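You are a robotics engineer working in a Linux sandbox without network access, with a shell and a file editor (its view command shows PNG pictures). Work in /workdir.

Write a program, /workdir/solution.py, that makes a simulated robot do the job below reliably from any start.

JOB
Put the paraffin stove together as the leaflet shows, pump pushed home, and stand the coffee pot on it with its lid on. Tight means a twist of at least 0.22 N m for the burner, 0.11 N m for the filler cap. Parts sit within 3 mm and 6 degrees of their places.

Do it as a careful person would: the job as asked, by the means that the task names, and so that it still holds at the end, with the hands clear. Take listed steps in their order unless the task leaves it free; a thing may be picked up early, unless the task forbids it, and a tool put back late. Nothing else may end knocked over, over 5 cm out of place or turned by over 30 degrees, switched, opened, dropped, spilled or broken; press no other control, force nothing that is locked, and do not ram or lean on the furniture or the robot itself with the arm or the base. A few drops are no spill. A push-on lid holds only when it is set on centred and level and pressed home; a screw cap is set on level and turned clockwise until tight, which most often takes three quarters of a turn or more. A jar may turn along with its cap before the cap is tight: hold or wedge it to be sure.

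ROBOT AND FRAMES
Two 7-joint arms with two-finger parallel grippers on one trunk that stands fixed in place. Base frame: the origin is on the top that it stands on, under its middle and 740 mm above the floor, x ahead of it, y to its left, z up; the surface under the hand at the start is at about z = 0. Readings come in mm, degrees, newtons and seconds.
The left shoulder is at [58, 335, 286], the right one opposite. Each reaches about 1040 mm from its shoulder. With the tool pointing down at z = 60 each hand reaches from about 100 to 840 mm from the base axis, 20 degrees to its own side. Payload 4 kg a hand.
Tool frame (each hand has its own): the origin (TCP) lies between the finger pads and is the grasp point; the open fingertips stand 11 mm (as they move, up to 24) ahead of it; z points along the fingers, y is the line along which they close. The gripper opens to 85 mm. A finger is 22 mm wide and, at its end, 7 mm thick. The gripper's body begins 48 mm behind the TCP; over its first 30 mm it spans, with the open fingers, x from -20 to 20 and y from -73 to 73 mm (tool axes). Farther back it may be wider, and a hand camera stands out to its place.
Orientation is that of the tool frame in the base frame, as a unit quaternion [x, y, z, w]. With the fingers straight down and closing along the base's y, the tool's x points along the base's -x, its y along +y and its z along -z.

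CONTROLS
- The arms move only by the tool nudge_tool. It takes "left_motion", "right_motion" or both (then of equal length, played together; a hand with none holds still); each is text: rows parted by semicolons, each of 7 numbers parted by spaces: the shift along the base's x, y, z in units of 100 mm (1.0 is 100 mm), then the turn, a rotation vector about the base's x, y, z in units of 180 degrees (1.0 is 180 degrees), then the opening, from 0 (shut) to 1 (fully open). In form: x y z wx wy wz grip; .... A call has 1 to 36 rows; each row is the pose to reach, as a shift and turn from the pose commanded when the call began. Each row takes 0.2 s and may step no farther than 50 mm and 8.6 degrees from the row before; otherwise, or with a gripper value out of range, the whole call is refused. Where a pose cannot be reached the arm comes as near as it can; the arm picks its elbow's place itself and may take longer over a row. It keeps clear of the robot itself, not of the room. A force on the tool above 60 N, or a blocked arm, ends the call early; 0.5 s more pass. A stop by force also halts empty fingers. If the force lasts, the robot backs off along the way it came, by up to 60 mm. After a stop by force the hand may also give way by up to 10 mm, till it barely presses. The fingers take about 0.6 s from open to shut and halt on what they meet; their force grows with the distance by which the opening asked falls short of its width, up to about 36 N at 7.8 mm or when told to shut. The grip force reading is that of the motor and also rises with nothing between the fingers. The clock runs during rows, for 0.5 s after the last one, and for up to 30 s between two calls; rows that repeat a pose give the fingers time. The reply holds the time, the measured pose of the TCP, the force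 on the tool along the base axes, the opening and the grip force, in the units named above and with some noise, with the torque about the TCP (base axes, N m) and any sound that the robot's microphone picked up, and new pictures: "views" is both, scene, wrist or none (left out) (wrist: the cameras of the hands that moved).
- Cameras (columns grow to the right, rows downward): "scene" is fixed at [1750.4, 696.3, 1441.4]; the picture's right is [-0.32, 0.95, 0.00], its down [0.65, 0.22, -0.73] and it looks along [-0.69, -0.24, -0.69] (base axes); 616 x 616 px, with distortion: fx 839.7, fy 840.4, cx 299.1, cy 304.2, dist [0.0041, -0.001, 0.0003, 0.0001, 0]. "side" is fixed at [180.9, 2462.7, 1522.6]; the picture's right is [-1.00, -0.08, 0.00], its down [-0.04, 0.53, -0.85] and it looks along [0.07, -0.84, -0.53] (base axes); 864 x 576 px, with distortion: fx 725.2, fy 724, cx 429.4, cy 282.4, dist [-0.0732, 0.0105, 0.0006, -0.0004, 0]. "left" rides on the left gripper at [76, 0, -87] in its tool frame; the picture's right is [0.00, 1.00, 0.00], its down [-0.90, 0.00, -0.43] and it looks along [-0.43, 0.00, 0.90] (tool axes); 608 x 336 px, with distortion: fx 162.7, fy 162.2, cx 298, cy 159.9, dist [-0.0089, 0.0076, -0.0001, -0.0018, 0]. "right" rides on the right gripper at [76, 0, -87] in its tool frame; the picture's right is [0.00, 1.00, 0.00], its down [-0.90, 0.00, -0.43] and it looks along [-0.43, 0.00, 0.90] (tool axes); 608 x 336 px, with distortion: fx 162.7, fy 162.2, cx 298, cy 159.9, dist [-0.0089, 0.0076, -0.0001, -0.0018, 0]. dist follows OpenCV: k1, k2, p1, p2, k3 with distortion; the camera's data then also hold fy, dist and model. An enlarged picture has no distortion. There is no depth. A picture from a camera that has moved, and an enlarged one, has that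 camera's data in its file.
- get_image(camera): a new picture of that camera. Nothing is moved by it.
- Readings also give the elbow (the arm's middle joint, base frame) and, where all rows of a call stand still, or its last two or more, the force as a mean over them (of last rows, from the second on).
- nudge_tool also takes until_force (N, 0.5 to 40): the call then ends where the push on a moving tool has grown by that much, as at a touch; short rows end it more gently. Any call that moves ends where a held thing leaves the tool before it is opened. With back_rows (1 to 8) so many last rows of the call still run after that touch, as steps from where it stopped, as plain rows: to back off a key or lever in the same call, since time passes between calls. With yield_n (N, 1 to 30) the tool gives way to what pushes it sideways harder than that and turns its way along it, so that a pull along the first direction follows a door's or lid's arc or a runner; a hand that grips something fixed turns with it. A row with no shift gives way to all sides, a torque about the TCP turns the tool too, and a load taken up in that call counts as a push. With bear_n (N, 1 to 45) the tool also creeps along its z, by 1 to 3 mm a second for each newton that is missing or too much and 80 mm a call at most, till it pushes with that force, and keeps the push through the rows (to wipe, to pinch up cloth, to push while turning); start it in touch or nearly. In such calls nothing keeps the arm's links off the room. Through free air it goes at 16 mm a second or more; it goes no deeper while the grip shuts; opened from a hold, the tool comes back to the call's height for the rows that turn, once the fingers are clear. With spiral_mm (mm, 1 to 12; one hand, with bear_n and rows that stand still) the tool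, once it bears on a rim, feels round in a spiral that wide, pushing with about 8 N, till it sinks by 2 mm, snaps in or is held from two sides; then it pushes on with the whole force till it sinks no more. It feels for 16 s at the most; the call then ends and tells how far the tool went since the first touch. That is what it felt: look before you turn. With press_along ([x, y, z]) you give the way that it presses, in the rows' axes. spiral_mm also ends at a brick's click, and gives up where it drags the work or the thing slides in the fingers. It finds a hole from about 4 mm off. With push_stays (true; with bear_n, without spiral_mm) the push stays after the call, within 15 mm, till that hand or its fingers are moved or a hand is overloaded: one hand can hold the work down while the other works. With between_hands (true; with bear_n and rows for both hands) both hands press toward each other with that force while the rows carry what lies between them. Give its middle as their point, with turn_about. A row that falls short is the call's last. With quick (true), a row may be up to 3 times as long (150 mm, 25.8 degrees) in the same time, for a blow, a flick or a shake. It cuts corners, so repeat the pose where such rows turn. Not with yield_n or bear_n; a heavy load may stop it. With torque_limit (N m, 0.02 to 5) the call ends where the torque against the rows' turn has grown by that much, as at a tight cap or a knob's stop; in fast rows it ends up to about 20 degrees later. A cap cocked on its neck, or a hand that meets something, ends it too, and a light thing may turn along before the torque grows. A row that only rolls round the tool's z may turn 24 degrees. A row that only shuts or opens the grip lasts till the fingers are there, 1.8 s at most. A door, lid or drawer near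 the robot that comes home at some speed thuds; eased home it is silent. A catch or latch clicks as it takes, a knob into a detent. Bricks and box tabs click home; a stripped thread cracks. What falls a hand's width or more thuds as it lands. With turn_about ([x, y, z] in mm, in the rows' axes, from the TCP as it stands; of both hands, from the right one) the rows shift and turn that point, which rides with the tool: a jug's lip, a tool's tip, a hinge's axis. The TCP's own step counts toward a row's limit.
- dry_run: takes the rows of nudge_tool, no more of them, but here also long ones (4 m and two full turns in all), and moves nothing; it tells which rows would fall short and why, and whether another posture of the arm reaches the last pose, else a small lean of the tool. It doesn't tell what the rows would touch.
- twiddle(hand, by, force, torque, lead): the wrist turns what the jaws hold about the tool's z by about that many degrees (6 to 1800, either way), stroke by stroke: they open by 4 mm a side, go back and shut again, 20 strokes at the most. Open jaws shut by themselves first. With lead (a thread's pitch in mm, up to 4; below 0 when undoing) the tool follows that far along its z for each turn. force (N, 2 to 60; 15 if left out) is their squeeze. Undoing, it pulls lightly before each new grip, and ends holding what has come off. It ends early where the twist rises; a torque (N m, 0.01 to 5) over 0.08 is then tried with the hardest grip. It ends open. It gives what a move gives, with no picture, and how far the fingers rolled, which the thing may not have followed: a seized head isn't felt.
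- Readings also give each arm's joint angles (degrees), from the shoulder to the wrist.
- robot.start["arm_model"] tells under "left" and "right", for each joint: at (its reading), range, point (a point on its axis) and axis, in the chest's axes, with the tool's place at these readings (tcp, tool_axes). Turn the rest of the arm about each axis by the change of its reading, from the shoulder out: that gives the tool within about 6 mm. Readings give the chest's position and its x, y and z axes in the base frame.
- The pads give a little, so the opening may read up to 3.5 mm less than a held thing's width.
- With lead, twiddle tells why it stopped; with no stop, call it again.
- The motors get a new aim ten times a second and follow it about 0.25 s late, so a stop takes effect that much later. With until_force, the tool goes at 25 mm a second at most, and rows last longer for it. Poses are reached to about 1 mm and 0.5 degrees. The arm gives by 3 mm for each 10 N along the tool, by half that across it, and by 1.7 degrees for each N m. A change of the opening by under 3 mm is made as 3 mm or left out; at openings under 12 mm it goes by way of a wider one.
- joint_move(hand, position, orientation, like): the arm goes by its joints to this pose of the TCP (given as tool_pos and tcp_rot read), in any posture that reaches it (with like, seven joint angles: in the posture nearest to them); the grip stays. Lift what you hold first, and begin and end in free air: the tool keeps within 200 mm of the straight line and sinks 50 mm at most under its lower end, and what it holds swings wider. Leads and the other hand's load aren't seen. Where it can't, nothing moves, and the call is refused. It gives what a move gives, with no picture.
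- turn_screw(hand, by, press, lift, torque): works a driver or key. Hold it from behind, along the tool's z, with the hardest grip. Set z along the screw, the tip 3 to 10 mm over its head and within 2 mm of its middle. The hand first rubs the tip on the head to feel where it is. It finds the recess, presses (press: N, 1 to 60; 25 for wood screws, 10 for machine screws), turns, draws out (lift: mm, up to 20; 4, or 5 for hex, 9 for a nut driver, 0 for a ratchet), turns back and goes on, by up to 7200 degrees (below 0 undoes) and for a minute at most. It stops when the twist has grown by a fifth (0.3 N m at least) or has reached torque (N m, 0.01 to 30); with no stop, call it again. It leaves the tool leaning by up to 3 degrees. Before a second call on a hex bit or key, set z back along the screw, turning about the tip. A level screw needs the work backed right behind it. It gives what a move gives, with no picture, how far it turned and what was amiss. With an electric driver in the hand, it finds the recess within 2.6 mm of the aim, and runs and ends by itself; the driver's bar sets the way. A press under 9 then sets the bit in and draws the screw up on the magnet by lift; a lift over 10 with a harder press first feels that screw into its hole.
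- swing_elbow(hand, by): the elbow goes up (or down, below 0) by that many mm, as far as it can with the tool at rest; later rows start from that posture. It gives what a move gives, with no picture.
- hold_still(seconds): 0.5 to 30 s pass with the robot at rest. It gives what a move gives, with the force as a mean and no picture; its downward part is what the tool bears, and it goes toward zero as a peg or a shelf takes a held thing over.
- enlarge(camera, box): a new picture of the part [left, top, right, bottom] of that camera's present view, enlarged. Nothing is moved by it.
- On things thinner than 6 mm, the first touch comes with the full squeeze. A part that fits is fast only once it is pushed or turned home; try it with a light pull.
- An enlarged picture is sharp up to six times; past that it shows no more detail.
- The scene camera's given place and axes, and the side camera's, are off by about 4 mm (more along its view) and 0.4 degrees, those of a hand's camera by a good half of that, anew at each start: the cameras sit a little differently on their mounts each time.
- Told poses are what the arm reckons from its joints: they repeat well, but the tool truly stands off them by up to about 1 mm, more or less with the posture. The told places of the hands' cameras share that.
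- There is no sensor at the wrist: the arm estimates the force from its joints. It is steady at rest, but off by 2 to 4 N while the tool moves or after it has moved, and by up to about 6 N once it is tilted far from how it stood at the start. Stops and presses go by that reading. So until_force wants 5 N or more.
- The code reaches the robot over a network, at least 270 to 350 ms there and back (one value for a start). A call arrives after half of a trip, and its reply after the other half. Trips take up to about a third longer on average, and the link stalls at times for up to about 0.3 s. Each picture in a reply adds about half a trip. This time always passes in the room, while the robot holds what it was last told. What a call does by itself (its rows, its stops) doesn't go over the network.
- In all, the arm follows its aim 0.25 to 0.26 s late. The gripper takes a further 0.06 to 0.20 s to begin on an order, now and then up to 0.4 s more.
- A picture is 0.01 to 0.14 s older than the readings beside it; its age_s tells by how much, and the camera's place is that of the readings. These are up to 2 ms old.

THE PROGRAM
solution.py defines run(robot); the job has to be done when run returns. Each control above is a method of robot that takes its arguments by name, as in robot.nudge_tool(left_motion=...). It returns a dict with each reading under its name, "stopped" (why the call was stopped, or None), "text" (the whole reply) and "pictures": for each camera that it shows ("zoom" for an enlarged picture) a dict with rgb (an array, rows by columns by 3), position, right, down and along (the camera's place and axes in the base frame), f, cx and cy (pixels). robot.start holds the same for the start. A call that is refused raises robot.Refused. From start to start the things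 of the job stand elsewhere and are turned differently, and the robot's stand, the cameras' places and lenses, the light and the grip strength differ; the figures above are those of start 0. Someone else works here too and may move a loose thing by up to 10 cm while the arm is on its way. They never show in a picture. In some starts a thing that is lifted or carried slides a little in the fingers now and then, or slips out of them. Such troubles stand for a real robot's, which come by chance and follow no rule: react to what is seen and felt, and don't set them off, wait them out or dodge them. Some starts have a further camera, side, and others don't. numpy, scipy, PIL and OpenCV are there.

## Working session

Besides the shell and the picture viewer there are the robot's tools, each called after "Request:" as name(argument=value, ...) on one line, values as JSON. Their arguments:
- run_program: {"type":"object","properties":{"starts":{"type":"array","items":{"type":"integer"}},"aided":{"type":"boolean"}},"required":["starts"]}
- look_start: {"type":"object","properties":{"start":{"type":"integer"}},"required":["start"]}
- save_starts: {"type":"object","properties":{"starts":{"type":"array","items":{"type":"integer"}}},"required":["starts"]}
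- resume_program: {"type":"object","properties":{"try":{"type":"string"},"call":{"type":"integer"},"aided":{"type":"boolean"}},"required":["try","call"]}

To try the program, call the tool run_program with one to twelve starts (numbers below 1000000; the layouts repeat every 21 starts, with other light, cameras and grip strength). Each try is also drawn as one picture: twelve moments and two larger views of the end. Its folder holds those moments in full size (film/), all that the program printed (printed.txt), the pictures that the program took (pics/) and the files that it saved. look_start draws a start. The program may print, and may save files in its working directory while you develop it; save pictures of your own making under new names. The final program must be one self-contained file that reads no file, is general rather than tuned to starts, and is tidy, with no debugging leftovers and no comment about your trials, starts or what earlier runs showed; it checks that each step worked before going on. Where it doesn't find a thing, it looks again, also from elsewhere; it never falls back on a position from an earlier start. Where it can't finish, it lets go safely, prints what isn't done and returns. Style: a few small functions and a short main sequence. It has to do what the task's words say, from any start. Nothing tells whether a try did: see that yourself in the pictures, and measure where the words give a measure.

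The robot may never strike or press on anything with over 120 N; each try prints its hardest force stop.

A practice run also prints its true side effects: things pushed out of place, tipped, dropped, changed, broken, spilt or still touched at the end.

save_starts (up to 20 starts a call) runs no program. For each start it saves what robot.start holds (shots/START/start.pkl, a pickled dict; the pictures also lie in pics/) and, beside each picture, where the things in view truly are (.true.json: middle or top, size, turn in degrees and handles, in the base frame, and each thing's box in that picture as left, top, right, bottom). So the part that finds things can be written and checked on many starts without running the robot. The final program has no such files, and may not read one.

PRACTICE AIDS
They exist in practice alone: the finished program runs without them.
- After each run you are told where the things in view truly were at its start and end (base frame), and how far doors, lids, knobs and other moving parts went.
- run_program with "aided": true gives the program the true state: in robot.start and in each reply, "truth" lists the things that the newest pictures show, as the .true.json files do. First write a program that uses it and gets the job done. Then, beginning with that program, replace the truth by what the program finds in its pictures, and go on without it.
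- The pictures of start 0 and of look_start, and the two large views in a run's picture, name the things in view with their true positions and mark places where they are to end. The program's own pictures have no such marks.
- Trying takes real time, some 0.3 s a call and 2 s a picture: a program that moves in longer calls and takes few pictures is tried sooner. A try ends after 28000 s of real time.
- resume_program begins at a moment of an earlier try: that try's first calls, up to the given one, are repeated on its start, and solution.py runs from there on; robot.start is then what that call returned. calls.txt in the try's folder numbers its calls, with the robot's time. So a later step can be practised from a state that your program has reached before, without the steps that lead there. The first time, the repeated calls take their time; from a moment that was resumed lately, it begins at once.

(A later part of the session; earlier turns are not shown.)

```bash
cd /workdir && cat dev/motion.py
```

```text
# ---------------------------------------------------------------- the arms

DOWN = frame(R=np.diag([-1.0, 1, -1]))
FULL = 85.0
JOINT_LIMITS = np.array([(-168, 168), (-120, 120), (-1, 1), (14, 141), (-168, 168), (-113, 113), (-168, 168)])


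class Failed(Exception):
    """A step could not be done."""


def fingertip(opening):
    """How far the fingertips stand ahead of the TCP."""
    return np.sqrt(57.15 ** 2 - (opening / 2 - 5.5) ** 2) - 32.85


def hand_spheres(opening):
    """The gripper, its camera and the wrist as rows of x, y, z, radius in the tool frame."""
    tip, y = fingertip(opening), opening / 2
    finger = [(x, y + 3.5, tip - z, 3.5) for x in (-8, 0, 8) for z in (3, 11, 19)]
    finger += [(x, y + r, tip - z, r) for x in (-4, 4) for z, r in ((28, 8), (38, 10), (52, 13))]
    finger += [(0, 0.6 * y + 27, -48, 14), (0, 27, -65, 20), (0, 53, -68, 20), (0, 40, -92, 26)]
    finger += [(78, 12, -99, 20), (78, 34, -99, 20)]
    body = [(0, 0, -68, 22), (0, 0, -112, 42), (50, 0, -120, 28), (0, 0, -165, 62)]
    body += [(0, 0, z, 48) for z in (-220, -265, -310)]
    return np.array(finger + [(x, -y, z, r) for x, y, z, r in finger] + body, float)


@cache
def finger_shape(opening):
    """The fingers and the palm, as far as they block the hand's camera."""
    tip, y = fingertip(opening), opening / 2
    finger = np.vstack([box(-11.5, 11.5, y - 0.5, y + 8, tip - 1, tip + 0.5), box(-14, 14, y - 0.5, y + 14, tip - 38, tip - 20)])
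    link = np.vstack([box(-13, 13, y + 1, y + 24, tip - 50, tip - 39), box(-15, 15, 14, 66, -84, -72)])
    mirror = np.array([1, -1, 1])
    return Shape([finger, finger * mirror, link, link * mirror, box(-21, 21, -40, 40, -90, -54)], step=50)


def ball_points(spheres):
    a = np.arange(60)
    z = 1 - (2 * a + 1) / 60
    ball = np.c_[np.sqrt(1 - z * z) * np.cos(2.4 * a), np.sqrt(1 - z * z) * np.sin(2.4 * a), z]
    return (spheres[:, None, :3] + spheres[:, None, 3:] * ball).reshape(-1, 3)


def chain(a, b, radius, count):
    return np.c_[np.linspace(a, b, count), np.full(count, radius)]


def beyond(value, start, scale):
    return np.maximum(0, value - start) / scale


class Arm:
    """The geometry of one arm. A posture is a row of seven joint angles, signed alike for both arms;
    planned postures keep the elbow straight above the line from the shoulder to the wrist."""

    def __init__(self, cell, side):
        model = cell.reading["arm_model"][side]
        points = np.array([*model["point"], model["tcp"]]) + cell.reading["chest position"]
        self.cell, self.side, self.shoulder = cell, side, np.r_[points[0, :2], points[1, 2]]
        self.upper, self.fore, self.length = norm(np.diff(points[[1, 3, 5, 7]], axis=0), axis=1)
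        self.outward = np.sign(self.shoulder[1])
        self.signs = np.where([1, 0, 1, 0, 1, 0, 1], self.outward, 1) * [-1, 1, 1, 1, 1, 1, 1]
        self.held, self.in_hand, self.width = None, None, 0

    def read(self, name):
        return np.array(self.cell.reading[f"{self.side}_{name}"], float)

    @property
    def pose(self):
        return frame(self.read("tool_pos"), Rot.from_quat(self.read("tcp_rot")).as_matrix())

    @property
    def posture(self):
        return self.read("joint angles") * self.signs

    @property
    def opening(self):
        return min(FULL, float(self.read("opening")))

    @property
    def other(self):
        return next(hand for hand in self.cell.hands if hand is not self)

    def forward(self, postures):
        """Elbow, wrist and tool pose for each posture."""
        upper = Rot.from_euler("ZYZ", postures[:, :3], degrees=True)
        fore = upper * Rot.from_euler("YZ", postures[:, 3:5], degrees=True)
        tool = fore * Rot.from_euler("YZ", postures[:, 5:] + [0, 180], degrees=True)
        elbow = self.shoulder + self.upper * upper.apply(Z)
        wrist = elbow + self.fore * fore.apply(Z)
        poses = np.tile(np.eye(4), (len(postures), 1, 1))
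        poses[:, :3, :3], poses[:, :3, 3] = tool.as_matrix(), wrist + self.length * tool.apply(Z)
        return elbow, wrist, poses

    def inverse(self, poses):
        """The posture for each tool pose; it lies outside the joint limits where the pose is out of reach."""
        x, y, z = (poses[:, :3, 3] - self.length * poses[:, :3, 2] - self.shoulder).T
        bend = np.arccos(np.clip((x * x + y * y + z * z - self.upper ** 2 - self.fore ** 2) / (2 * self.upper * self.fore), -1, 1))
        lift = np.arctan2(np.hypot(x, y), z) - np.arctan2(self.fore * np.sin(bend), self.upper + self.fore * np.cos(bend))
        bearing = np.arctan2(y, x)
        M = Rot.from_euler("ZY", np.c_[bearing, lift + bend]).as_matrix().transpose(0, 2, 1) @ poses[:, :3, :3]
        side = np.where(M[:, 0, 2] < -0.4 * np.abs(M[:, 1, 2]), -1, 1)
        roll, spin = np.arctan2(side * M[:, 1, 2], side * M[:, 0, 2]), np.arctan2(-side * M[:, 2, 1], side * M[:, 2, 0])
        return np.degrees(np.c_[bearing, lift, 0 * lift, bend, roll, side * np.arccos(np.clip(M[:, 2, 2], -1, 1)), spin])

    def strain(self, postures):
        """How awkward each posture is; infinite where it can't be taken."""
        bearing, _, _, bend, _, wrist, spin = np.abs(postures).T
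        strain = (beyond(-bend, -45, 15) + beyond(bend, 128, 8) + beyond(-wrist, -28, 10) + beyond(wrist, 102, 8)
                  + beyond(spin, 125, 30) + beyond(bearing, 100, 25))
        return np.where(((postures > JOINT_LIMITS[:, 0]) & (postures < JOINT_LIMITS[:, 1])).all(1), strain, np.inf)

    def spheres(self, postures, opening, load=False):
        """The hand, (with load) what it holds, and the arm, as spheres in the base frame for each posture."""
        local = hand_spheres(opening)
        if load and self.held:
            skin = thinned(apply(self.in_hand, self.held.shape.skin), 14)
            local = np.vstack([local, np.c_[skin, np.full(len(skin), 5)]])
        elbow, wrist, poses = self.forward(postures)
        arm = [wrist + f * (elbow - wrist) for f in (0.2, 0.4, 0.6, 0.8, 1)]
        arm += [elbow + f * (self.shoulder - elbow) for f in (0.15, 0.3, 0.45, 0.6)]
        centres = local[:, :3] @ poses[:, :3, :3].transpose(0, 2, 1) + poses[:, None, :3, 3]
        return np.concatenate([centres, np.stack(arm, 1)], 1), np.r_[local[:, 3], np.full(len(arm), 52)]

    def body_points(self, *tools):
        """Points on the arm as it stands now, or with its tool in each of the given poses."""
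        centres, radii = self.spheres(self.inverse(np.array(tools)) if tools else self.posture[None], self.opening, True)
        return ball_points(np.vstack([part for c in centres for part in (np.c_[c, radii], chain(c[-1], self.shoulder, 52, 5))]))

    def outline(self):
        """The arm's links, as far as they block a view."""
        (elbow,), (wrist,), (pose,) = self.forward(self.posture[None])
        joints = [self.shoulder * [1, 1, 0], self.shoulder, elbow, wrist, apply(pose, -130 * Z)]
        return Shape([rod(a, b, 48) for a, b in zip(joints, joints[1:])], step=500)

    def clearance(self, postures, obstacles, opening=None, load=False):
        """The least gap (mm, up to 40) to the obstacles and the wall in each posture; below 0 where it meets the table."""
        centres, radii = self.spheres(postures, self.opening if opening is None else opening, load)
        gaps = np.empty(centres.shape[:2])
        for group in (radii < 15, radii >= 15):
            gaps[:, group] = obstacles.query(centres[:, group], distance_upper_bound=radii[group].max() + 40)[0]
        if self.cell.wall is not None:
            gaps = np.minimum(gaps, self.cell.wall[2] - centres[..., :2] @ self.cell.wall[:2])
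        height = centres[..., 2] - radii
        gaps = np.minimum(gaps - radii, np.where(radii > 4, height, np.where(height < 0.5, -1, 40)))
        return np.minimum(gaps.min(1), 40)

    def raised(self, posture, height):
        """The posture with the tool at least this high, as far as the arm allows."""
        _, (wrist,), (pose,) = self.forward(posture[None])
        x, y, z = wrist - self.shoulder
        z = min(620, z + max(0, height - pose[2, 3]))
        scale = min(1, np.sqrt(max((self.upper + self.fore - 25) ** 2 - z * z, 1)) / np.hypot(x, y))
        result = self.inverse((frame(self.shoulder + [scale * x, scale * y, z] - wrist) @ pose)[None])[0]
        if np.abs(result - posture)[[4, 6]].max() > 100:
            result[4:] = posture[4:]
        return np.clip(result, *JOINT_LIMITS.T)

    def route(self, goal):
        """Postures along a clear way from the present one to the goal, or None."""
        obstacles = self.cell.obstacles(extra=self.other.body_points())
        start, ends = self.posture, np.array([self.posture, goal])
        at_ends, places = self.clearance(ends, obstacles, load=True), self.forward(ends)[2][:, :3, 3]

        def clear(corners, wanted=12):
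            postures = sweep(corners, [2, 2, 2, 2, 3.5, 3.5, 8])
            from_ends = norm(self.forward(postures)[2][:, None, :3, 3] - places, axis=2)
            near_ends = (at_ends - 1 - (wanted < 20) * at_ends.clip(0) / 3 + wanted * from_ends / 200).min(1)
            return (self.clearance(postures, obstacles, load=True) >= np.minimum(wanted, near_ends)).all()

        ways = [[start, goal]] + [[start, self.raised(start, z), self.raised(goal, z), goal] for z in (160, 230, 300, 370, 440, 520)]
        return next((way for wanted in (30, 15) for way in ways if clear(way, wanted)), None) or explore(start, goal, clear)


def sweep(corners, steps):
    """Postures along straight lines between the given ones, no further apart than the steps."""
    lines = [np.linspace(a, b, int(np.abs((b - a) / steps).max()) + 2)[1:] for a, b in zip(corners, corners[1:])]
    return np.vstack([corners[0], *lines])


def explore(start, goal, clear):
    """A way between two postures, from trees of random steps that grow from both until they meet, or None."""
    trees, random, weights = ([[start]], [[goal]]), np.random.default_rng(0), [1, 1, 0, 1, 0.5, 0.5, 0.2]
    for i in range(600):
        aim = random.uniform((-120, -30, 0, 30, -80, 15, -160), (120, 60, 0, 135, 80, 110, 160))
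        branch = min(trees[i % 2], key=lambda way: norm((way[-1] - aim) * weights))
        tip = branch[-1] + (aim - branch[-1]) * min(1, random.uniform(5, 50) / norm((aim - branch[-1]) * weights))
        if clear([branch[-1], tip]):
            trees[i % 2].append(branch + [tip])
            nearest = min(trees[1 - i % 2], key=lambda way: norm((way[-1] - tip) * weights))
            if clear([tip, nearest[-1]]):
                rest, way = (branch + [tip] + nearest[::-1])[::-1 if i % 2 else 1], [start]
                while len(rest) > 1:
                    rest = rest[next((k for k in range(len(rest) - 1, 1, -1) if clear([rest[0], rest[k]])), 1):]
                    way.append(rest[0])
                return way
    return None


class Hand(Arm):
    """An arm's moves, its gripper and its camera. Its duty (parked, watching, holding) lasts until it moves."""

    def __init__(self, cell, side):
        super().__init__(cell, side)
        picture = cell.reading["pictures"][side]
        self.mount, self.duty, self.aim, self.grip = np.eye(4), None, self.pose, FULL
        self.camera = inv(self.pose) @ View(picture, self.mount).told
        self.f, self.centre, self.size = picture["f"], np.array([picture["cx"], picture["cy"]]), np.array(picture["rgb"].shape[1::-1])

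    def command(self, control, **arguments):
        """Any call that moves this hand. Gives why it was stopped, or None."""
        stopped = self.cell.call(control, **arguments)["stopped"]
        self.duty, self.aim = None, self.pose
        if self.held:
            self.held.pose = self.pose @ self.in_hand
            if self.opening < max(0.5 * self.width, self.width - 8):
                thing, self.held = self.held, None
                thing.lost = thing.dropped = True
                raise Failed(f"the {thing.kind} slipped out of the fingers")
        return stopped

    def play(self, poses, **options):
        """One call of rows. Gives why it was stopped, or None."""
        here = self.aim
        rows = [(*(T[:3, 3] - here[:3, 3]) / 100, *Rot.from_matrix(T[:3, :3] @ here[:3, :3].T).as_rotvec() / np.pi, self.grip / FULL) for T in poses]
        options[f"{self.side}_motion"] = "; ".join(" ".join(f"{v:.5f}" for v in row) for row in rows)
        stopped = self.command("nudge_tool", **options)
        if not stopped and "bear_n" not in options:
            self.aim = poses[-1]
        return stopped

    def move(self, goal, step=30, **options):
        """A straight move, with rows of about that many mm. Gives why it was stopped, or None."""
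        distance, angle = apart(self.aim, goal)
        count = min(36, int(max(distance / step, angle / 6)) + 1)
        return self.play([between(self.aim, goal, (i + 1) / count) for i in range(count)], **options)

    def settle(self, goal, step=30):
        """A straight move in free air."""
        for _ in range(3):
            if self.move(goal, step):
                raise Failed(f"the {self.side} hand was stopped on its way")
            distance, angle = apart(self.pose, goal)
            if distance < 1.2 and angle < 0.8:
                break
            self.aim = self.pose

    def take_posture(self, goal):
        """Goes to a posture by a clear way. Gives whether it got there."""
        way = self.route(goal)
        if way is None:
            return False
        corners = way[:1] + [after for before, after in zip(way, way[1:]) if np.abs(after - before).max() > 0.3]
        postures = sweep(corners, [50, 40, 60, 50, 70, 60, 170])[1:]
        for posture, pose in zip(postures, self.forward(postures)[2] if len(postures) else ()):
            try:
                stopped = self.command("joint_move", hand=self.side, position=pose[:3, 3].tolist(), like=(posture * self.signs).tolist(),
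                                       orientation=Rot.from_matrix(pose[:3, :3]).as_quat().tolist())
            except self.cell.robot.Refused:
                return False
            if stopped:
                raise Failed(f"the {self.side} hand was stopped on its way")
            self.aim = pose
        return True

    def travel(self, goal):
        if not self.take_posture(self.inverse(goal[None])[0]):
            raise Failed(f"the {self.side} arm found no clear way")

        if opening != self.grip:
            self.grip = opening
            self.play([self.aim])

    def park(self, insist=True):
        """Takes the hand high up and outward, as far aside as the wall allows; the other one first, if need be."""
        if self.duty == "parked":
            return
        bearings = range(0 if self.cell.wall is None else 60, -31, -15)
        postures = np.array([(self.outward * bearing, -5, 0, 60, 0, 105, 0) for bearing in bearings], float)
        roomy = self.clearance(postures, self.cell.obstacles(), FULL, load=True) >= 39
        if any(self.take_posture(posture) for posture in postures[roomy][:2]):
            self.duty = "parked"
        elif insist:
            self.other.park(False)
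            self.park(False)
        else:
            raise Failed(f"the {self.side} arm found no way aside")

    def picture(self, middle=0, part=1):
        """That part of the camera's picture (by its width) round a pixel."""
        half = self.size / 2 * np.clip(part, 1 / 6, 1)
        middle = np.clip(middle, half, self.size - half)
        reply = self.cell.call("enlarge", camera=self.side, box=[int(v) for v in (*(middle - half), *(middle + half))])
        view = View(reply["pictures"]["zoom"], self.mount)
        for hand in self.cell.hands:
            fingers = finger_shape(round(hand.opening))
            view.blockers += [(fingers, hand.pose), (hand.outline(), np.eye(4))]
            view.overlooked += [apply(hand.pose, piece) for piece in fingers.pieces if hand is self]
        return view

    def pixels_of(self, points):
        """Where the points lie in the camera's picture, and the pixels to a mm there."""
        local = apply(inv(self.pose @ self.camera @ self.mount), points)
        scale = self.f / np.maximum(local[:, 2:], 30)
        return self.centre + scale * local[:, :2], scale

    def zoom(self, points, margin=8):
        """An enlarged picture that holds the points, with a margin in mm."""
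        pixels, scale = self.pixels_of(points)
        low, high = (pixels - margin * scale).min(0), (pixels + margin * scale).max(0)
        return self.picture((low + high) / 2, ((high - low) / self.size).max())

    def mosaic(self, points):
        """Pictures with about one pixel to a mm that hold as many of the points as are in view."""
        pixels, scale = self.pixels_of(points)
        pixels, part = pixels[((pixels > 0) & (pixels < self.size * [1, 0.75])).all(1)], np.clip(np.median(scale), 1 / 6, 1)
        tiles, counts = np.unique((pixels - pixels.min(0)) // (part * self.size), axis=0, return_counts=True)
        return [self.picture(pixels.min(0) + (tile + 0.5) * part * self.size, part) for tile in tiles[counts > counts.max() / 5]]

    def go_see(self, point, distance, slant, seen=(), ignored=(), across=0 * X, busy=None):
        """Points the camera at a point from about slant degrees off the vertical, unlike the views already seen and
        square to the direction across. It keeps out of the other arm's way, or of the points that are busy."""
        aim = apply(self.camera, distance * unit(np.array([0, -0.28, 1])))
        poses = np.array([frame(point) @ turn(Z, yaw) @ turn(Y, lean) @ DOWN @ frame(-aim)
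                          for lean in range(-65, 56, 10) for yaw in range(0, 360, 15)])
        postures, cameras = self.inverse(poses), poses @ self.camera
        rays = unit(cameras[:, :3, 3] - point)
        cost = self.strain(postures) + np.abs(np.degrees(np.arccos(rays[:, 2])) - slant) / 12 + tilt(poses) / 60
        cost += np.abs(postures - self.posture).max(1) / 200 + 8 * (rays @ across) ** 2
        for view in seen:
            cost += np.maximum(0, 2 * cameras[:, :3, 0] @ view.told[:3, 0]) + 3 * np.exp((rays @ unit(view.told[:3, 3] - point) - 1) / 0.1)
        arm = self.other.body_points()
        sight = point + rays[:, None] * np.arange(35, distance, 10)[:, None]
        cost += 6 * (self.cell.obstacles(*ignored, extra=arm).query(sight, distance_upper_bound=20)[0].min(1) < 14)
        cost[self.clearance(postures, self.cell.obstacles(extra=arm if busy is None else busy), load=True) < 25] = np.inf
        return any(self.take_posture(postures[i]) for i in np.argsort(cost)[:4] if np.isfinite(cost[i]))


class Cell:
    """The robot's latest readings and what is known of the things around it."""

    def __init__(self, robot):
        self.robot, self.reading = robot, dict(robot.start)
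        self.things, self.table, self.wall = [], None, None
        self.hands = [Hand(self, side) for side in ("left", "right")]
        trunk = [chain((0, 0, 20), (0, 0, 100), 55, 4), chain((-40, 0, 110), (50, 0, 110), 35, 4), chain((0, 0, 100), (-100, 0, 820), 30, 30)]
        trunk += [chain(hand.shoulder * [1, 1, 0], hand.shoulder, 52, 12) for hand in self.hands]
        self.trunk = ball_points(np.vstack(trunk))

    def call(self, control, **arguments):
        reply = getattr(self.robot, control)(**arguments)
        self.reading.update(reply)
        return reply

    def the(self, kind):
        return next(thing for thing in self.things if thing.kind == kind)

    def obstacles(self, *ignored, extra=None):
        ignored += tuple(hand.held for hand in self.hands)
        clouds = [apply(t.pose, t.shape.skin) for t in self.things if t not in ignored and not t.lost]
        return cKDTree(np.vstack([self.trunk, *clouds] + ([] if extra is None else [extra])))
```

```bash
cd /workdir && cat dev/look.py dev/find.py dev/plan.py
```

```text
# ---------------------------------------------------------------- keeping track of things

SEEN, SURE = 0.28, 0.45
STANDING, HELD, FREE = (3, 3, 0.5, 0, 0, 3), (4, 1, 3, 1, 5, 1), (3, 3, 3, 4, 4, 4)


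def among_things(cell, thing, views):
    """The views, with the other things as what may hide this one."""
    views = [copy(view) for view in views]
    for view in views:
        others = [t for t in cell.things if t is not thing and not t.lost and view.within(view.project(t.corners), -30).any()]
        view.blockers = view.blockers + [(t.shape, t.pose) for t in others]
    return views


def locate(cell, thing, views, guess, moves, spread, about):
    """Fits the thing to the views, from the guess and from the best of its moves, which lie about 2 mm apart.
    The moves and the spread are in the axes of the pose "about". Gives its score, or 0 if it isn't seen."""
    views = among_things(cell, thing, views)
    starts = [guess] + search(thing.shape, about @ moves @ inv(about) @ guess, views, 2, 3)
    fits = [refine(thing.shape, pose, views, spread, 3, about) for pose in starts]
    pose, score = max(fits, key=lambda fit: fit[1] + 0.02 * (fit is fits[0]))
    log(f"   located {thing.kind} {score:.2f} {show(pose)} moved {show(inv(thing.pose) @ pose)}", np.round([f[1] for f in fits], 2))  # dev
    keep(thing.kind, views, [(thing.shape, pose)])  # dev
    if score < SEEN:
        return 0
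    thing.pose = pose
    return score


def recheck(cell, thing, views):
    """Finds a thing close to where it stood. Gives whether it is there."""
    upright = tilt(thing.pose) < 1
    moves = product(grid(14, 14), turns(Z, 0 if upright and thing.shape.symmetric else 12, 2))
    guess = shift(z=thing.level - thing.pose[2, 3]) @ thing.pose
    return locate(cell, thing, views, guess, moves, STANDING if upright else (2, 2, 1, 2, 2, 3), frame(thing.middle))


def look_in_hand(hand, views):
    thing = hand.held
    moves = product(grid(x=14, z=14), turns(Y, 24, 1.5 if thing.kind in ("leg", "pump") else 4))
    if not locate(hand.cell, thing, views, thing.pose, moves, HELD, hand.pose):
        raise Failed(f"the {thing.kind} can't be made out in the fingers")
    hand.in_hand = inv(hand.pose) @ thing.pose


def calibrate(hand, lookouts):
    """Finds how the camera truly sits on the hand, from views of the tank from near and far."""
    cell, tank, views = hand.cell, hand.cell.the("tank"), []
    hand.other.park()
    for slant in (35, 35, 35, 10):
        if hand.go_see(tank.middle, 290, slant, views, [tank]):
            views.append(hand.zoom(tank.corners))
    views += [view for some in lookouts for view in some if view.mount is hand.mount and view.clear(tank.corners).any()]
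    views, fits = among_things(cell, tank, views), []
    for start in grid(4, 4, step=4):
        hand.mount[:], pose = start, tank.pose
        for reach in (5, 2):
            pose, score = refine(tank.shape, pose, views, (3, 3, 0, 0, 0, 2), reach, mount=hand.mount, play=3)
        fits.append((score, pose, hand.mount.copy()))
    score, tank.pose, hand.mount[:] = max(fits, key=lambda fit: fit[0])
    log("   fits", np.round([f[0] for f in fits], 2))  # dev
    log("   mount", show(hand.mount), "tank", show(tank.pose), round(score, 2), len(views))  # dev
    keep("cal", views[:4], [(tank.shape, tank.pose)])  # dev


def watch(hand, thing, base, point, busy=None):
    """Views of the thing from this hand and, from the side, from the other. With both, the base is found anew and
    each camera's view is brought into line with it."""
    cell, other, points = hand.cell, hand.other, np.vstack([thing.corners, point])
    if other.duty != "watching" and not other.go_see(point, 260, 55, (), [thing, base], hand.pose[:3, 0], busy):
        return [hand.zoom(points)]
    other.duty = "watching"
    pairs = [[h.zoom(points), h.zoom(base.corners)] for h in cell.hands]
    if not recheck(cell, base, sum(pairs, [])):
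        raise base.missed()
    for pair in pairs:
        pair[0].mount = pair[1].mount = pair[0].mount.copy()
        refine(base.shape, base.pose, among_things(cell, base, pair), np.zeros(6), mount=pair[0].mount, play=0.7)
    return [pair[0] for pair in pairs]
# ---------------------------------------------------------------- finding things

Fit = namedtuple("Fit", "score pose marks lookout")
LOOKOUTS = [(-40, 0, 0, 75, 0, 105, 0), (-15, 15, 0, 45, 0, 100, 0), (5, -5, 0, 60, 0, 105, 0)]
SWINGS = (0, -20, -10)


def look_round(cell, swing):
    """Views of the table from high up: for each lookout the whole picture, then enlarged parts of it."""
    lookouts, ground = [], (shift(500) @ grid(580, 860, step=20))[:, :3, 3]
    for hand in cell.hands:
        hand.other.park()
        for bearing, *joints in LOOKOUTS:
            posture = np.array([hand.outward * (bearing + swing), *joints])
            room = hand.clearance(posture[None], cell.obstacles(extra=hand.other.body_points()), load=True)
            if room > 20 and hand.take_posture(posture):
                eye = (hand.pose @ hand.camera)[:3, 3]
                lookouts.append([hand.picture()] + hand.mosaic(ground[norm((ground - eye)[:, :2], axis=1) < 0.9 * eye[2]]))
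    return lookouts


def placings(shape, rest, places, slack):
    """The resting pose in all turns about the vertical, with the shape's middle over each of the places."""
    count = 1 if shape.symmetric and tilt(rest) < 5 else int(4 * shape.radius / slack)
    rest = frame(apply(rest, shape.middle) * [-1, -1, 0]) @ rest
    return product(np.float32(places), np.float32([turn(Z, 360 * i / count) @ rest for i in range(count)]))


def ranked(fits, tolerance):
    """The poses of unlike fits, in the order of the votes that they get from the lookouts."""
    fits, tally = sorted(fits, key=lambda fit: fit.score), []
    while fits:
        alike = [norm(fit.marks - fits[-1].marks, axis=1).max() < tolerance for fit in fits]
        votes = {fit.lookout: max(0, fit.score - 0.25) for fit in compress(fits, alike)}
        tally.append((sum(votes.values()), fits[-1].pose))
        fits = list(compress(fits, np.logical_not(alike)))
    log("   votes", np.sort([v for v, _ in tally])[::-1][:4].round(2))  # dev
    return [pose for votes, pose in sorted(tally, key=lambda entry: -entry[0]) if votes > 0.1]


def detect(cell, shape, rests, lookouts):
    """The poses in which the shape seems to lie on the table, the likeliest first."""
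    slack, fits = 0.8 * shape.radius ** 0.5, []
    places = cell.table @ grid(700, 440, step=slack) if cell.table is not None else shift(300) @ grid(600, 600, step=slack)
    known = [apply(t.pose, piece) for t in cell.things if not t.lost and t.kind != "ring" for piece in t.shape.pieces]
    for number, views in enumerate(lookouts):
        views = among_things(cell, None, views)
        for view in views:
            view.overlooked = view.overlooked + known
        for rest in rests:
            in_sight = np.any([view.clear(places[:, :3, 3] + apply(rest, shape.middle)[2] * Z) for view in views], 0)
            spread = (slack, slack, 0, 0, 0, 8) if tilt(rest) < 5 else (slack, slack, 3, 8, 8, 8)
            for pose in search(shape, placings(shape, rest, places[in_sight], slack), views, slack, 3) if in_sight.any() else ():
                pose, score = refine(shape, exact(pose), views, spread, 1.5 * slack, frame(apply(pose, shape.middle)))
                fits.append(Fit(score, pose, apply(pose, shape.marks), number))
    DBG[:] = fits  # dev
    return ranked(fits, 12 + slack)


def look_closely(cell, thing, guess):
    """Checks and sharpens what was seen from afar. Gives the score and the pose."""
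    thing.pose, thing.lost, views = guess, False, []
    about = frame(thing.middle) @ turn(Z, np.degrees(np.arctan2(guess[1, 2], guess[0, 2])))
    for hand in sorted(cell.hands, key=lambda hand: (bool(hand.held), abs(norm((hand.shoulder - thing.middle)[:2]) - 450))):
        for slant in (15, 40)[len(views):]:
            hand.other.park()
            if hand.go_see(thing.middle, 190 + thing.shape.radius, slant, views, [thing]):
                views.append(hand.zoom(thing.corners, 20))
    if tilt(guess) < 1:
        moves, spread = product(grid(12, 12), turns(Z, 0 if thing.shape.symmetric else 180, 2.5)), (3, 3, 0, 0, 0, 3)
    else:
        moves, spread = product(grid(12, 12, 12), product(turns(Z, 15, 5), turns(Y, 20, 5))), FREE
    return locate(cell, thing, views, guess, moves, spread, about) if views else 0, thing.pose


def confirm(cell, thing, guesses):
    """Settles on the best of the guesses for a thing, by close looks; without any good one it stays lost."""
    best = (0, thing.pose)
    for guess in guesses:
        if best[0] < SURE:
            best = max(best, look_closely(cell, thing, guess), key=lambda option: option[0])
    thing.pose, thing.level, thing.lost = best[1], best[1][2, 3], best[0] == 0


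def find_room(cell, pictures):
    """Finds the table and the leaflet; the wall stands behind the table's edge on the leaflet's side."""
    for cell.table in detect(cell, SHAPES["table"], [np.eye(4)], pictures)[:1]:
        for pose in detect(cell, SHAPES["leaflet"], [np.eye(4)], pictures)[:1]:
            cell.things.insert(0, Thing("leaflet", pose))
            back = cell.table[:3, 1] * np.sign((inv(cell.table) @ pose)[1, 3])
            cell.wall = np.r_[back[:2], back @ cell.table[:3, 3] + 450]
            log("table", show(cell.table), "leaflet", show(pose), "wall", cell.wall)  # dev
            return True
    cell.table = None
    return False


def find_things(cell, things, lookouts, anyhow):
    """Looks for the things as they were last set down and, if dropped or with anyhow, as they may have tumbled.
    The big ones are placed roughly before a hand goes near."""
    def guesses(thing):
        log("detect", thing.kind)  # dev
        return detect(cell, thing.shape, [thing.rest] + (thing.tumbles if thing.dropped or anyhow else []), lookouts)[:3]

    rough = {}
    for thing in things:
        if thing.shape.radius > 100 and (poses := guesses(thing)):
            rough[thing], thing.pose, thing.lost = poses, poses[0], False
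    for hand in cell.hands if cell.the("tank") in rough else ():
        calibrate(hand, lookouts)
    for thing in things:
        confirm(cell, thing, rough.get(thing) or guesses(thing))


def find_lost(cell):
    """Looks all over the table, from other lookouts each time, until nothing is lost."""
    for swing in SWINGS:
        if lost := [thing for thing in cell.things if thing.lost]:
            lookouts = look_round(cell, swing)
            if cell.table is not None or find_room(cell, [views[:1] for views in lookouts]):
                find_things(cell, lost, [views[1:] for views in lookouts], swing != 0)
    if lost := [thing.kind for thing in cell.things if thing.lost]:
        raise Failed(f"not found: {', '.join(lost)}")


def survey(cell):
    """Finds everything on the table, the big things first."""
    for hand in cell.hands:
        hand.take_posture(hand.raised(hand.posture, 500))
    cell.things = [Thing(kind, SHAPES[kind].lying(TUMBLES.get(kind, (0,))[0]), lost=True) for kind in ON_THE_TABLE]
    for holder, (kind, places) in HOLDERS.items():
        cell.the(holder).shape = SHAPES[holder].joined(SHAPES[kind], *places)
    find_lost(cell)
    for holder, (kind, places) in HOLDERS.items():
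        cell.the(holder).shape = SHAPES[holder]
        cell.things += [Thing(kind, cell.the(holder).pose @ place) for place in places]
DBG = []  # dev
# ---------------------------------------------------------------- choosing grasps

Grasp = namedtuple("Grasp", "pose width cost")
LEANS = (0, -12, 12, -24, 24, -36, 36, -48, 48)
HOVER, GAPE = 70, 20


def pinches(width, places, leans=LEANS, depth=9, floor=-np.inf):
    """Grasps from above each place and closing along its y, leaned about that line. The fingers reach depth
    past the place, less where they would come below the floor."""
    grasps = []
    for place in places:
        for lean in leans:
            c, s = np.cos(np.radians(lean)), abs(np.sin(np.radians(lean)))
            rise = max(0, floor - (place[2, 3] - depth * c - 11 * s))
            grasps.append(Grasp(shift(z=rise) @ place @ turn(Y, lean) @ DOWN @ shift(z=depth - fingertip(width)), width, (lean / 25) ** 2))
    return grasps


def both_ways(*places):
    return [place @ turn(Z, angle) for place in places for angle in (0, 180)]


def socket_holds(*sockets):
    """Grasps that hold the tank by a leg's socket, leaned away from it."""
    places = [socket @ shift(6, 0, 48) for socket in sockets]
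    return [g._replace(pose=g.pose @ turn(Z, angle), cost=g.cost / 4) for g in pinches(10.6, places, range(0, 61, 12)) for angle in (0, 180)]


def pot_grasps():
    """By the rim, and from the side by the handle."""
    rim = [turn(Z, angle) @ shift(43, 0, 82) @ turn(Y, -20) @ turn(Z, 90) for angle in (60, 90, 120, 150, 210, 240, 270, 300)]
    handle = [shift(90.3, 0, 57) @ turn(Y, -14.4) @ turn(Z, angle) for angle in range(-90, 91, 15)]
    sideways = [g._replace(pose=g.pose @ turn(Z, angle), cost=6) for g in pinches(10.2, handle, (66, 78)) for angle in (0, 180)]
    return pinches(4, both_ways(*rim), depth=20) + sideways


GRASPS = {
    "tank": pinches(17.8, shift(z=88) @ SPINS, LEANS[:5], floor=79),
    "pump": pinches(19.6, both_ways(shift(z=87) @ turn(Y, -90)), depth=7),
    "filler cap": pinches(27, [shift(z=12)], floor=3),
    "spirit cup": pinches(50.5, [shift(z=10)], floor=2),
    "burner": pinches(47, [shift(z=43)], LEANS + (-60, 60, -72, 72)),
    "small cap": pinches(22, [shift(z=20)], floor=9),
    "large cap": pinches(39.3, [shift(z=21)], floor=10),
    "leg": pinches(4, both_ways(shift(-3, 0, 150))),
    "ring": pinches(46, both_ways(shift(57) @ turn(Z, 90) @ shift(z=10)), floor=1.5),
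    "pot": pot_grasps(),
    "lid": pinches(22, [shift(z=35)], floor=25),
}


def reaching(tools):
    """The poses that a hand passes as it comes to a grasp along its fingers."""
    return [tools @ shift(z=-back) for back in (HOVER, 35, 12, 0)]


def lifting(tools):
    return reaching(tools) + [shift(z=25) @ tools, shift(z=60) @ tools]


def way_costs(hand, way, obstacles, opening):
    """How bad each of several ways is; way[k][i] is the k-th pose of the i-th of them."""
    stages = np.array([hand.inverse(poses) for poses in way])
    cost = np.max([hand.strain(postures) for postures in stages], 0) + (tilt(way[0]) / 45) ** 2
    cost[(np.ptp(stages, axis=0) > [50, 50, 50, 50, 50, 50, 150]).any(1) | (way[0][:, 2, 2] > -0.15)] = np.inf
    gap = np.where(np.isfinite(cost), 40.0, 0)
    for postures in stages[::-1]:
        if (ok := gap > 0.5).any():
            gap[ok] = np.minimum(gap[ok], hand.clearance(postures[ok], obstacles, opening))
    return np.where(gap > 0.5, cost + 6 / (1 + np.abs(gap)), np.inf)


def grasp_costs(hand, thing, pose, grasps, way, obstacles):
    """For each grasp on the thing in that pose: how bad it is along the way, and the best pose for the tool."""
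    tools = product(thing.variants(pose), np.array([grasp.pose for grasp in grasps]))
    opening = max(grasp.width for grasp in grasps) + GAPE
    cost = way_costs(hand, way(tools), obstacles, opening).reshape(-1, len(grasps)) + [grasp.cost for grasp in grasps]
    return cost.min(0), tools[cost.argmin(0) * len(grasps) + np.arange(len(grasps))]


def seat_costs(hand, thing, step, grasps):
    """For each grasp: how bad it is for the step, the tool's pose at the seat, and the other hand's grasp on the tank."""
    cell, base = hand.cell, hand.cell.the(step.base)
    goal, holds = base.pose @ step.seat, [(0, None)]

    def way(tools):
        poses = reaching(tools) + [frame(step.entry * part * goal[:3, 2]) @ tools for part in (0.5, 1)] + [hover(step, goal) @ tools]
        return poses + [tools @ turn(Z, angle) for angle in (40, 80, 120) if step.torque]

    if step.holds:
        cost, tools = grasp_costs(hand.other, base, base.pose, step.holds, reaching, cell.obstacles(thing))
        if step.torque:
            above = cKDTree(ball_points(chain(apply(goal, 150 * Z), apply(goal, 400 * Z), 75, 6)))
            cost += (40 - hand.other.clearance(hand.other.inverse(tools), above, GAPE)) / 10
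        holds = [(cost[i], step.holds[i]) for i in np.argsort(cost)[:6] if np.isfinite(cost[i])]
    best = [(np.inf, None, None)] * len(grasps)
    for hold_cost, hold in holds:
        holder = hold and hand.other.body_points(base.pose @ hold.pose, base.pose @ hold.pose @ shift(z=-HOVER))
        cost, tools = grasp_costs(hand, thing, goal, grasps, way, cell.obstacles(thing, extra=holder))
        if step.torque:
            cost[tilt(tools) > 5 + 30 * (hand.held is thing)] = np.inf
        best = [min(old, (c + hold_cost, tool, hold), key=lambda option: option[0]) for old, c, tool in zip(best, cost, tools)]
    return best


def hover(step, goal, height=32):
    """The shift from a seat to where the part waits before it."""
    return frame((step.entry + 7) * goal[:3, 2] + height * Z)


def free_spots(cell, thing, number):
    """Poses in which the thing could stand on the table, clear of the others and among them."""
    hull = ConvexHull([t.middle[:2] for t in cell.things] + [hand.shoulder[:2] for hand in cell.hands])
    places = shift(380) @ grid(260, 420, step=20)
    places = places[(places[:, :2, 3] @ hull.equations[:, :2].T + hull.equations[:, 2]).max(1) < 0]
    poses = product(places, SPINS[:1] if thing.shape.symmetric else SPINS[::3])
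    skin = thinned(thing.shape.skin, 15)
    room = cell.obstacles(thing).query(skin @ poses[:, :3, :3].transpose(0, 2, 1) + poses[:, None, :3, 3], distance_upper_bound=70)[0].min(1)
    order = np.argsort(norm(poses[:, :2, 3] - [380, 0], axis=1) / 12 - np.minimum(room, 60))
    poses = poses[order][room[order] > 15]
    return poses[np.sort(np.unique(np.c_[poses[:, :2, 3] // 100, poses[:, :2, 0].round(2)], axis=0, return_index=True)[1])][:number]


def pick_costs(cell, thing, pose):
    return {hand: grasp_costs(hand, thing, pose, GRASPS[thing.kind], lifting, cell.obstacles(thing)) for hand in cell.hands}


def fit_costs(cell, thing, step, grasps):
    return {hand: np.array([option[0] for option in seat_costs(hand, thing, step, grasps)]) for hand in cell.hands}


def best_plan(thing, first, plans):
    """From (cost of each grasp, hand, spot): the hand, the grasp, the tool's pose for it and the spot."""
    cost, hand, spot = min(plans, key=lambda plan: plan[0].min())
    log("plan", thing.kind, hand.side, round(cost.min(), 1), "grasp", cost.argmin(), "first", round(first[hand][0][cost.argmin()], 1), None if spot is None else show(spot))  # dev
    if not np.isfinite(cost.min()):
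        raise Failed(f"neither hand can take the {thing.kind} to its place")
    return hand, GRASPS[thing.kind][cost.argmin()], first[hand][1][cost.argmin()], spot


def choose(cell, thing, step):
    """How to take the thing for the step; the spot is None unless it has to be set down in between and taken anew."""
    first, last = pick_costs(cell, thing, thing.pose), fit_costs(cell, thing, step, GRASPS[thing.kind])
    plans = [(first[hand][0] + last[hand], hand, None) for hand in cell.hands]
    if thing.kind not in ("pump", "leg") and min(plan[0].min() for plan in plans) > 8:
        for spot in free_spots(cell, thing, 16):
            there = pick_costs(cell, thing, spot)
            onward = min((there[hand][0] + last[hand]).min() for hand in cell.hands)
            plans += [(first[hand][0] + there[hand][0] + onward + 3, hand, spot) for hand in cell.hands]
    return best_plan(thing, first, plans)


def trouble(cell, steps, limit=np.inf):
    """How awkward the steps that take both hands are with the tank where it stands, counted up to the limit."""
    total = 0
    for step in steps:
        if step.holds and total < limit:
            thing = cell.the(step.kind)
            last = fit_costs(cell, thing, step, GRASPS[step.kind][:1 if step.torque else None])
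            first = None if step.torque else pick_costs(cell, thing, thing.pose)
            total += min((last[hand] + (first[hand][0] if first else 0)).min() for hand in cell.hands)
    return total


def choose_stand(cell, steps):
    """How to take the tank to a spot that is much handier for the steps, or None."""
    tank, plans, limit = cell.the("tank"), [], trouble(cell, steps) - 4
    log("trouble", round(limit + 4, 1))  # dev
    if limit < 8:
        return None
    here, first = tank.pose, pick_costs(cell, tank, tank.pose)
    for spot in free_spots(cell, tank, 48):
        tank.pose = spot
        onward, there = trouble(cell, steps, limit), pick_costs(cell, tank, spot)
        for hand in cell.hands:
            if (cost := first[hand][0] + there[hand][0] + onward).min() < limit:
                plans, limit = [(cost, hand, spot)], cost.min()
    tank.pose = here
    return best_plan(tank, first, plans) if plans else None
```

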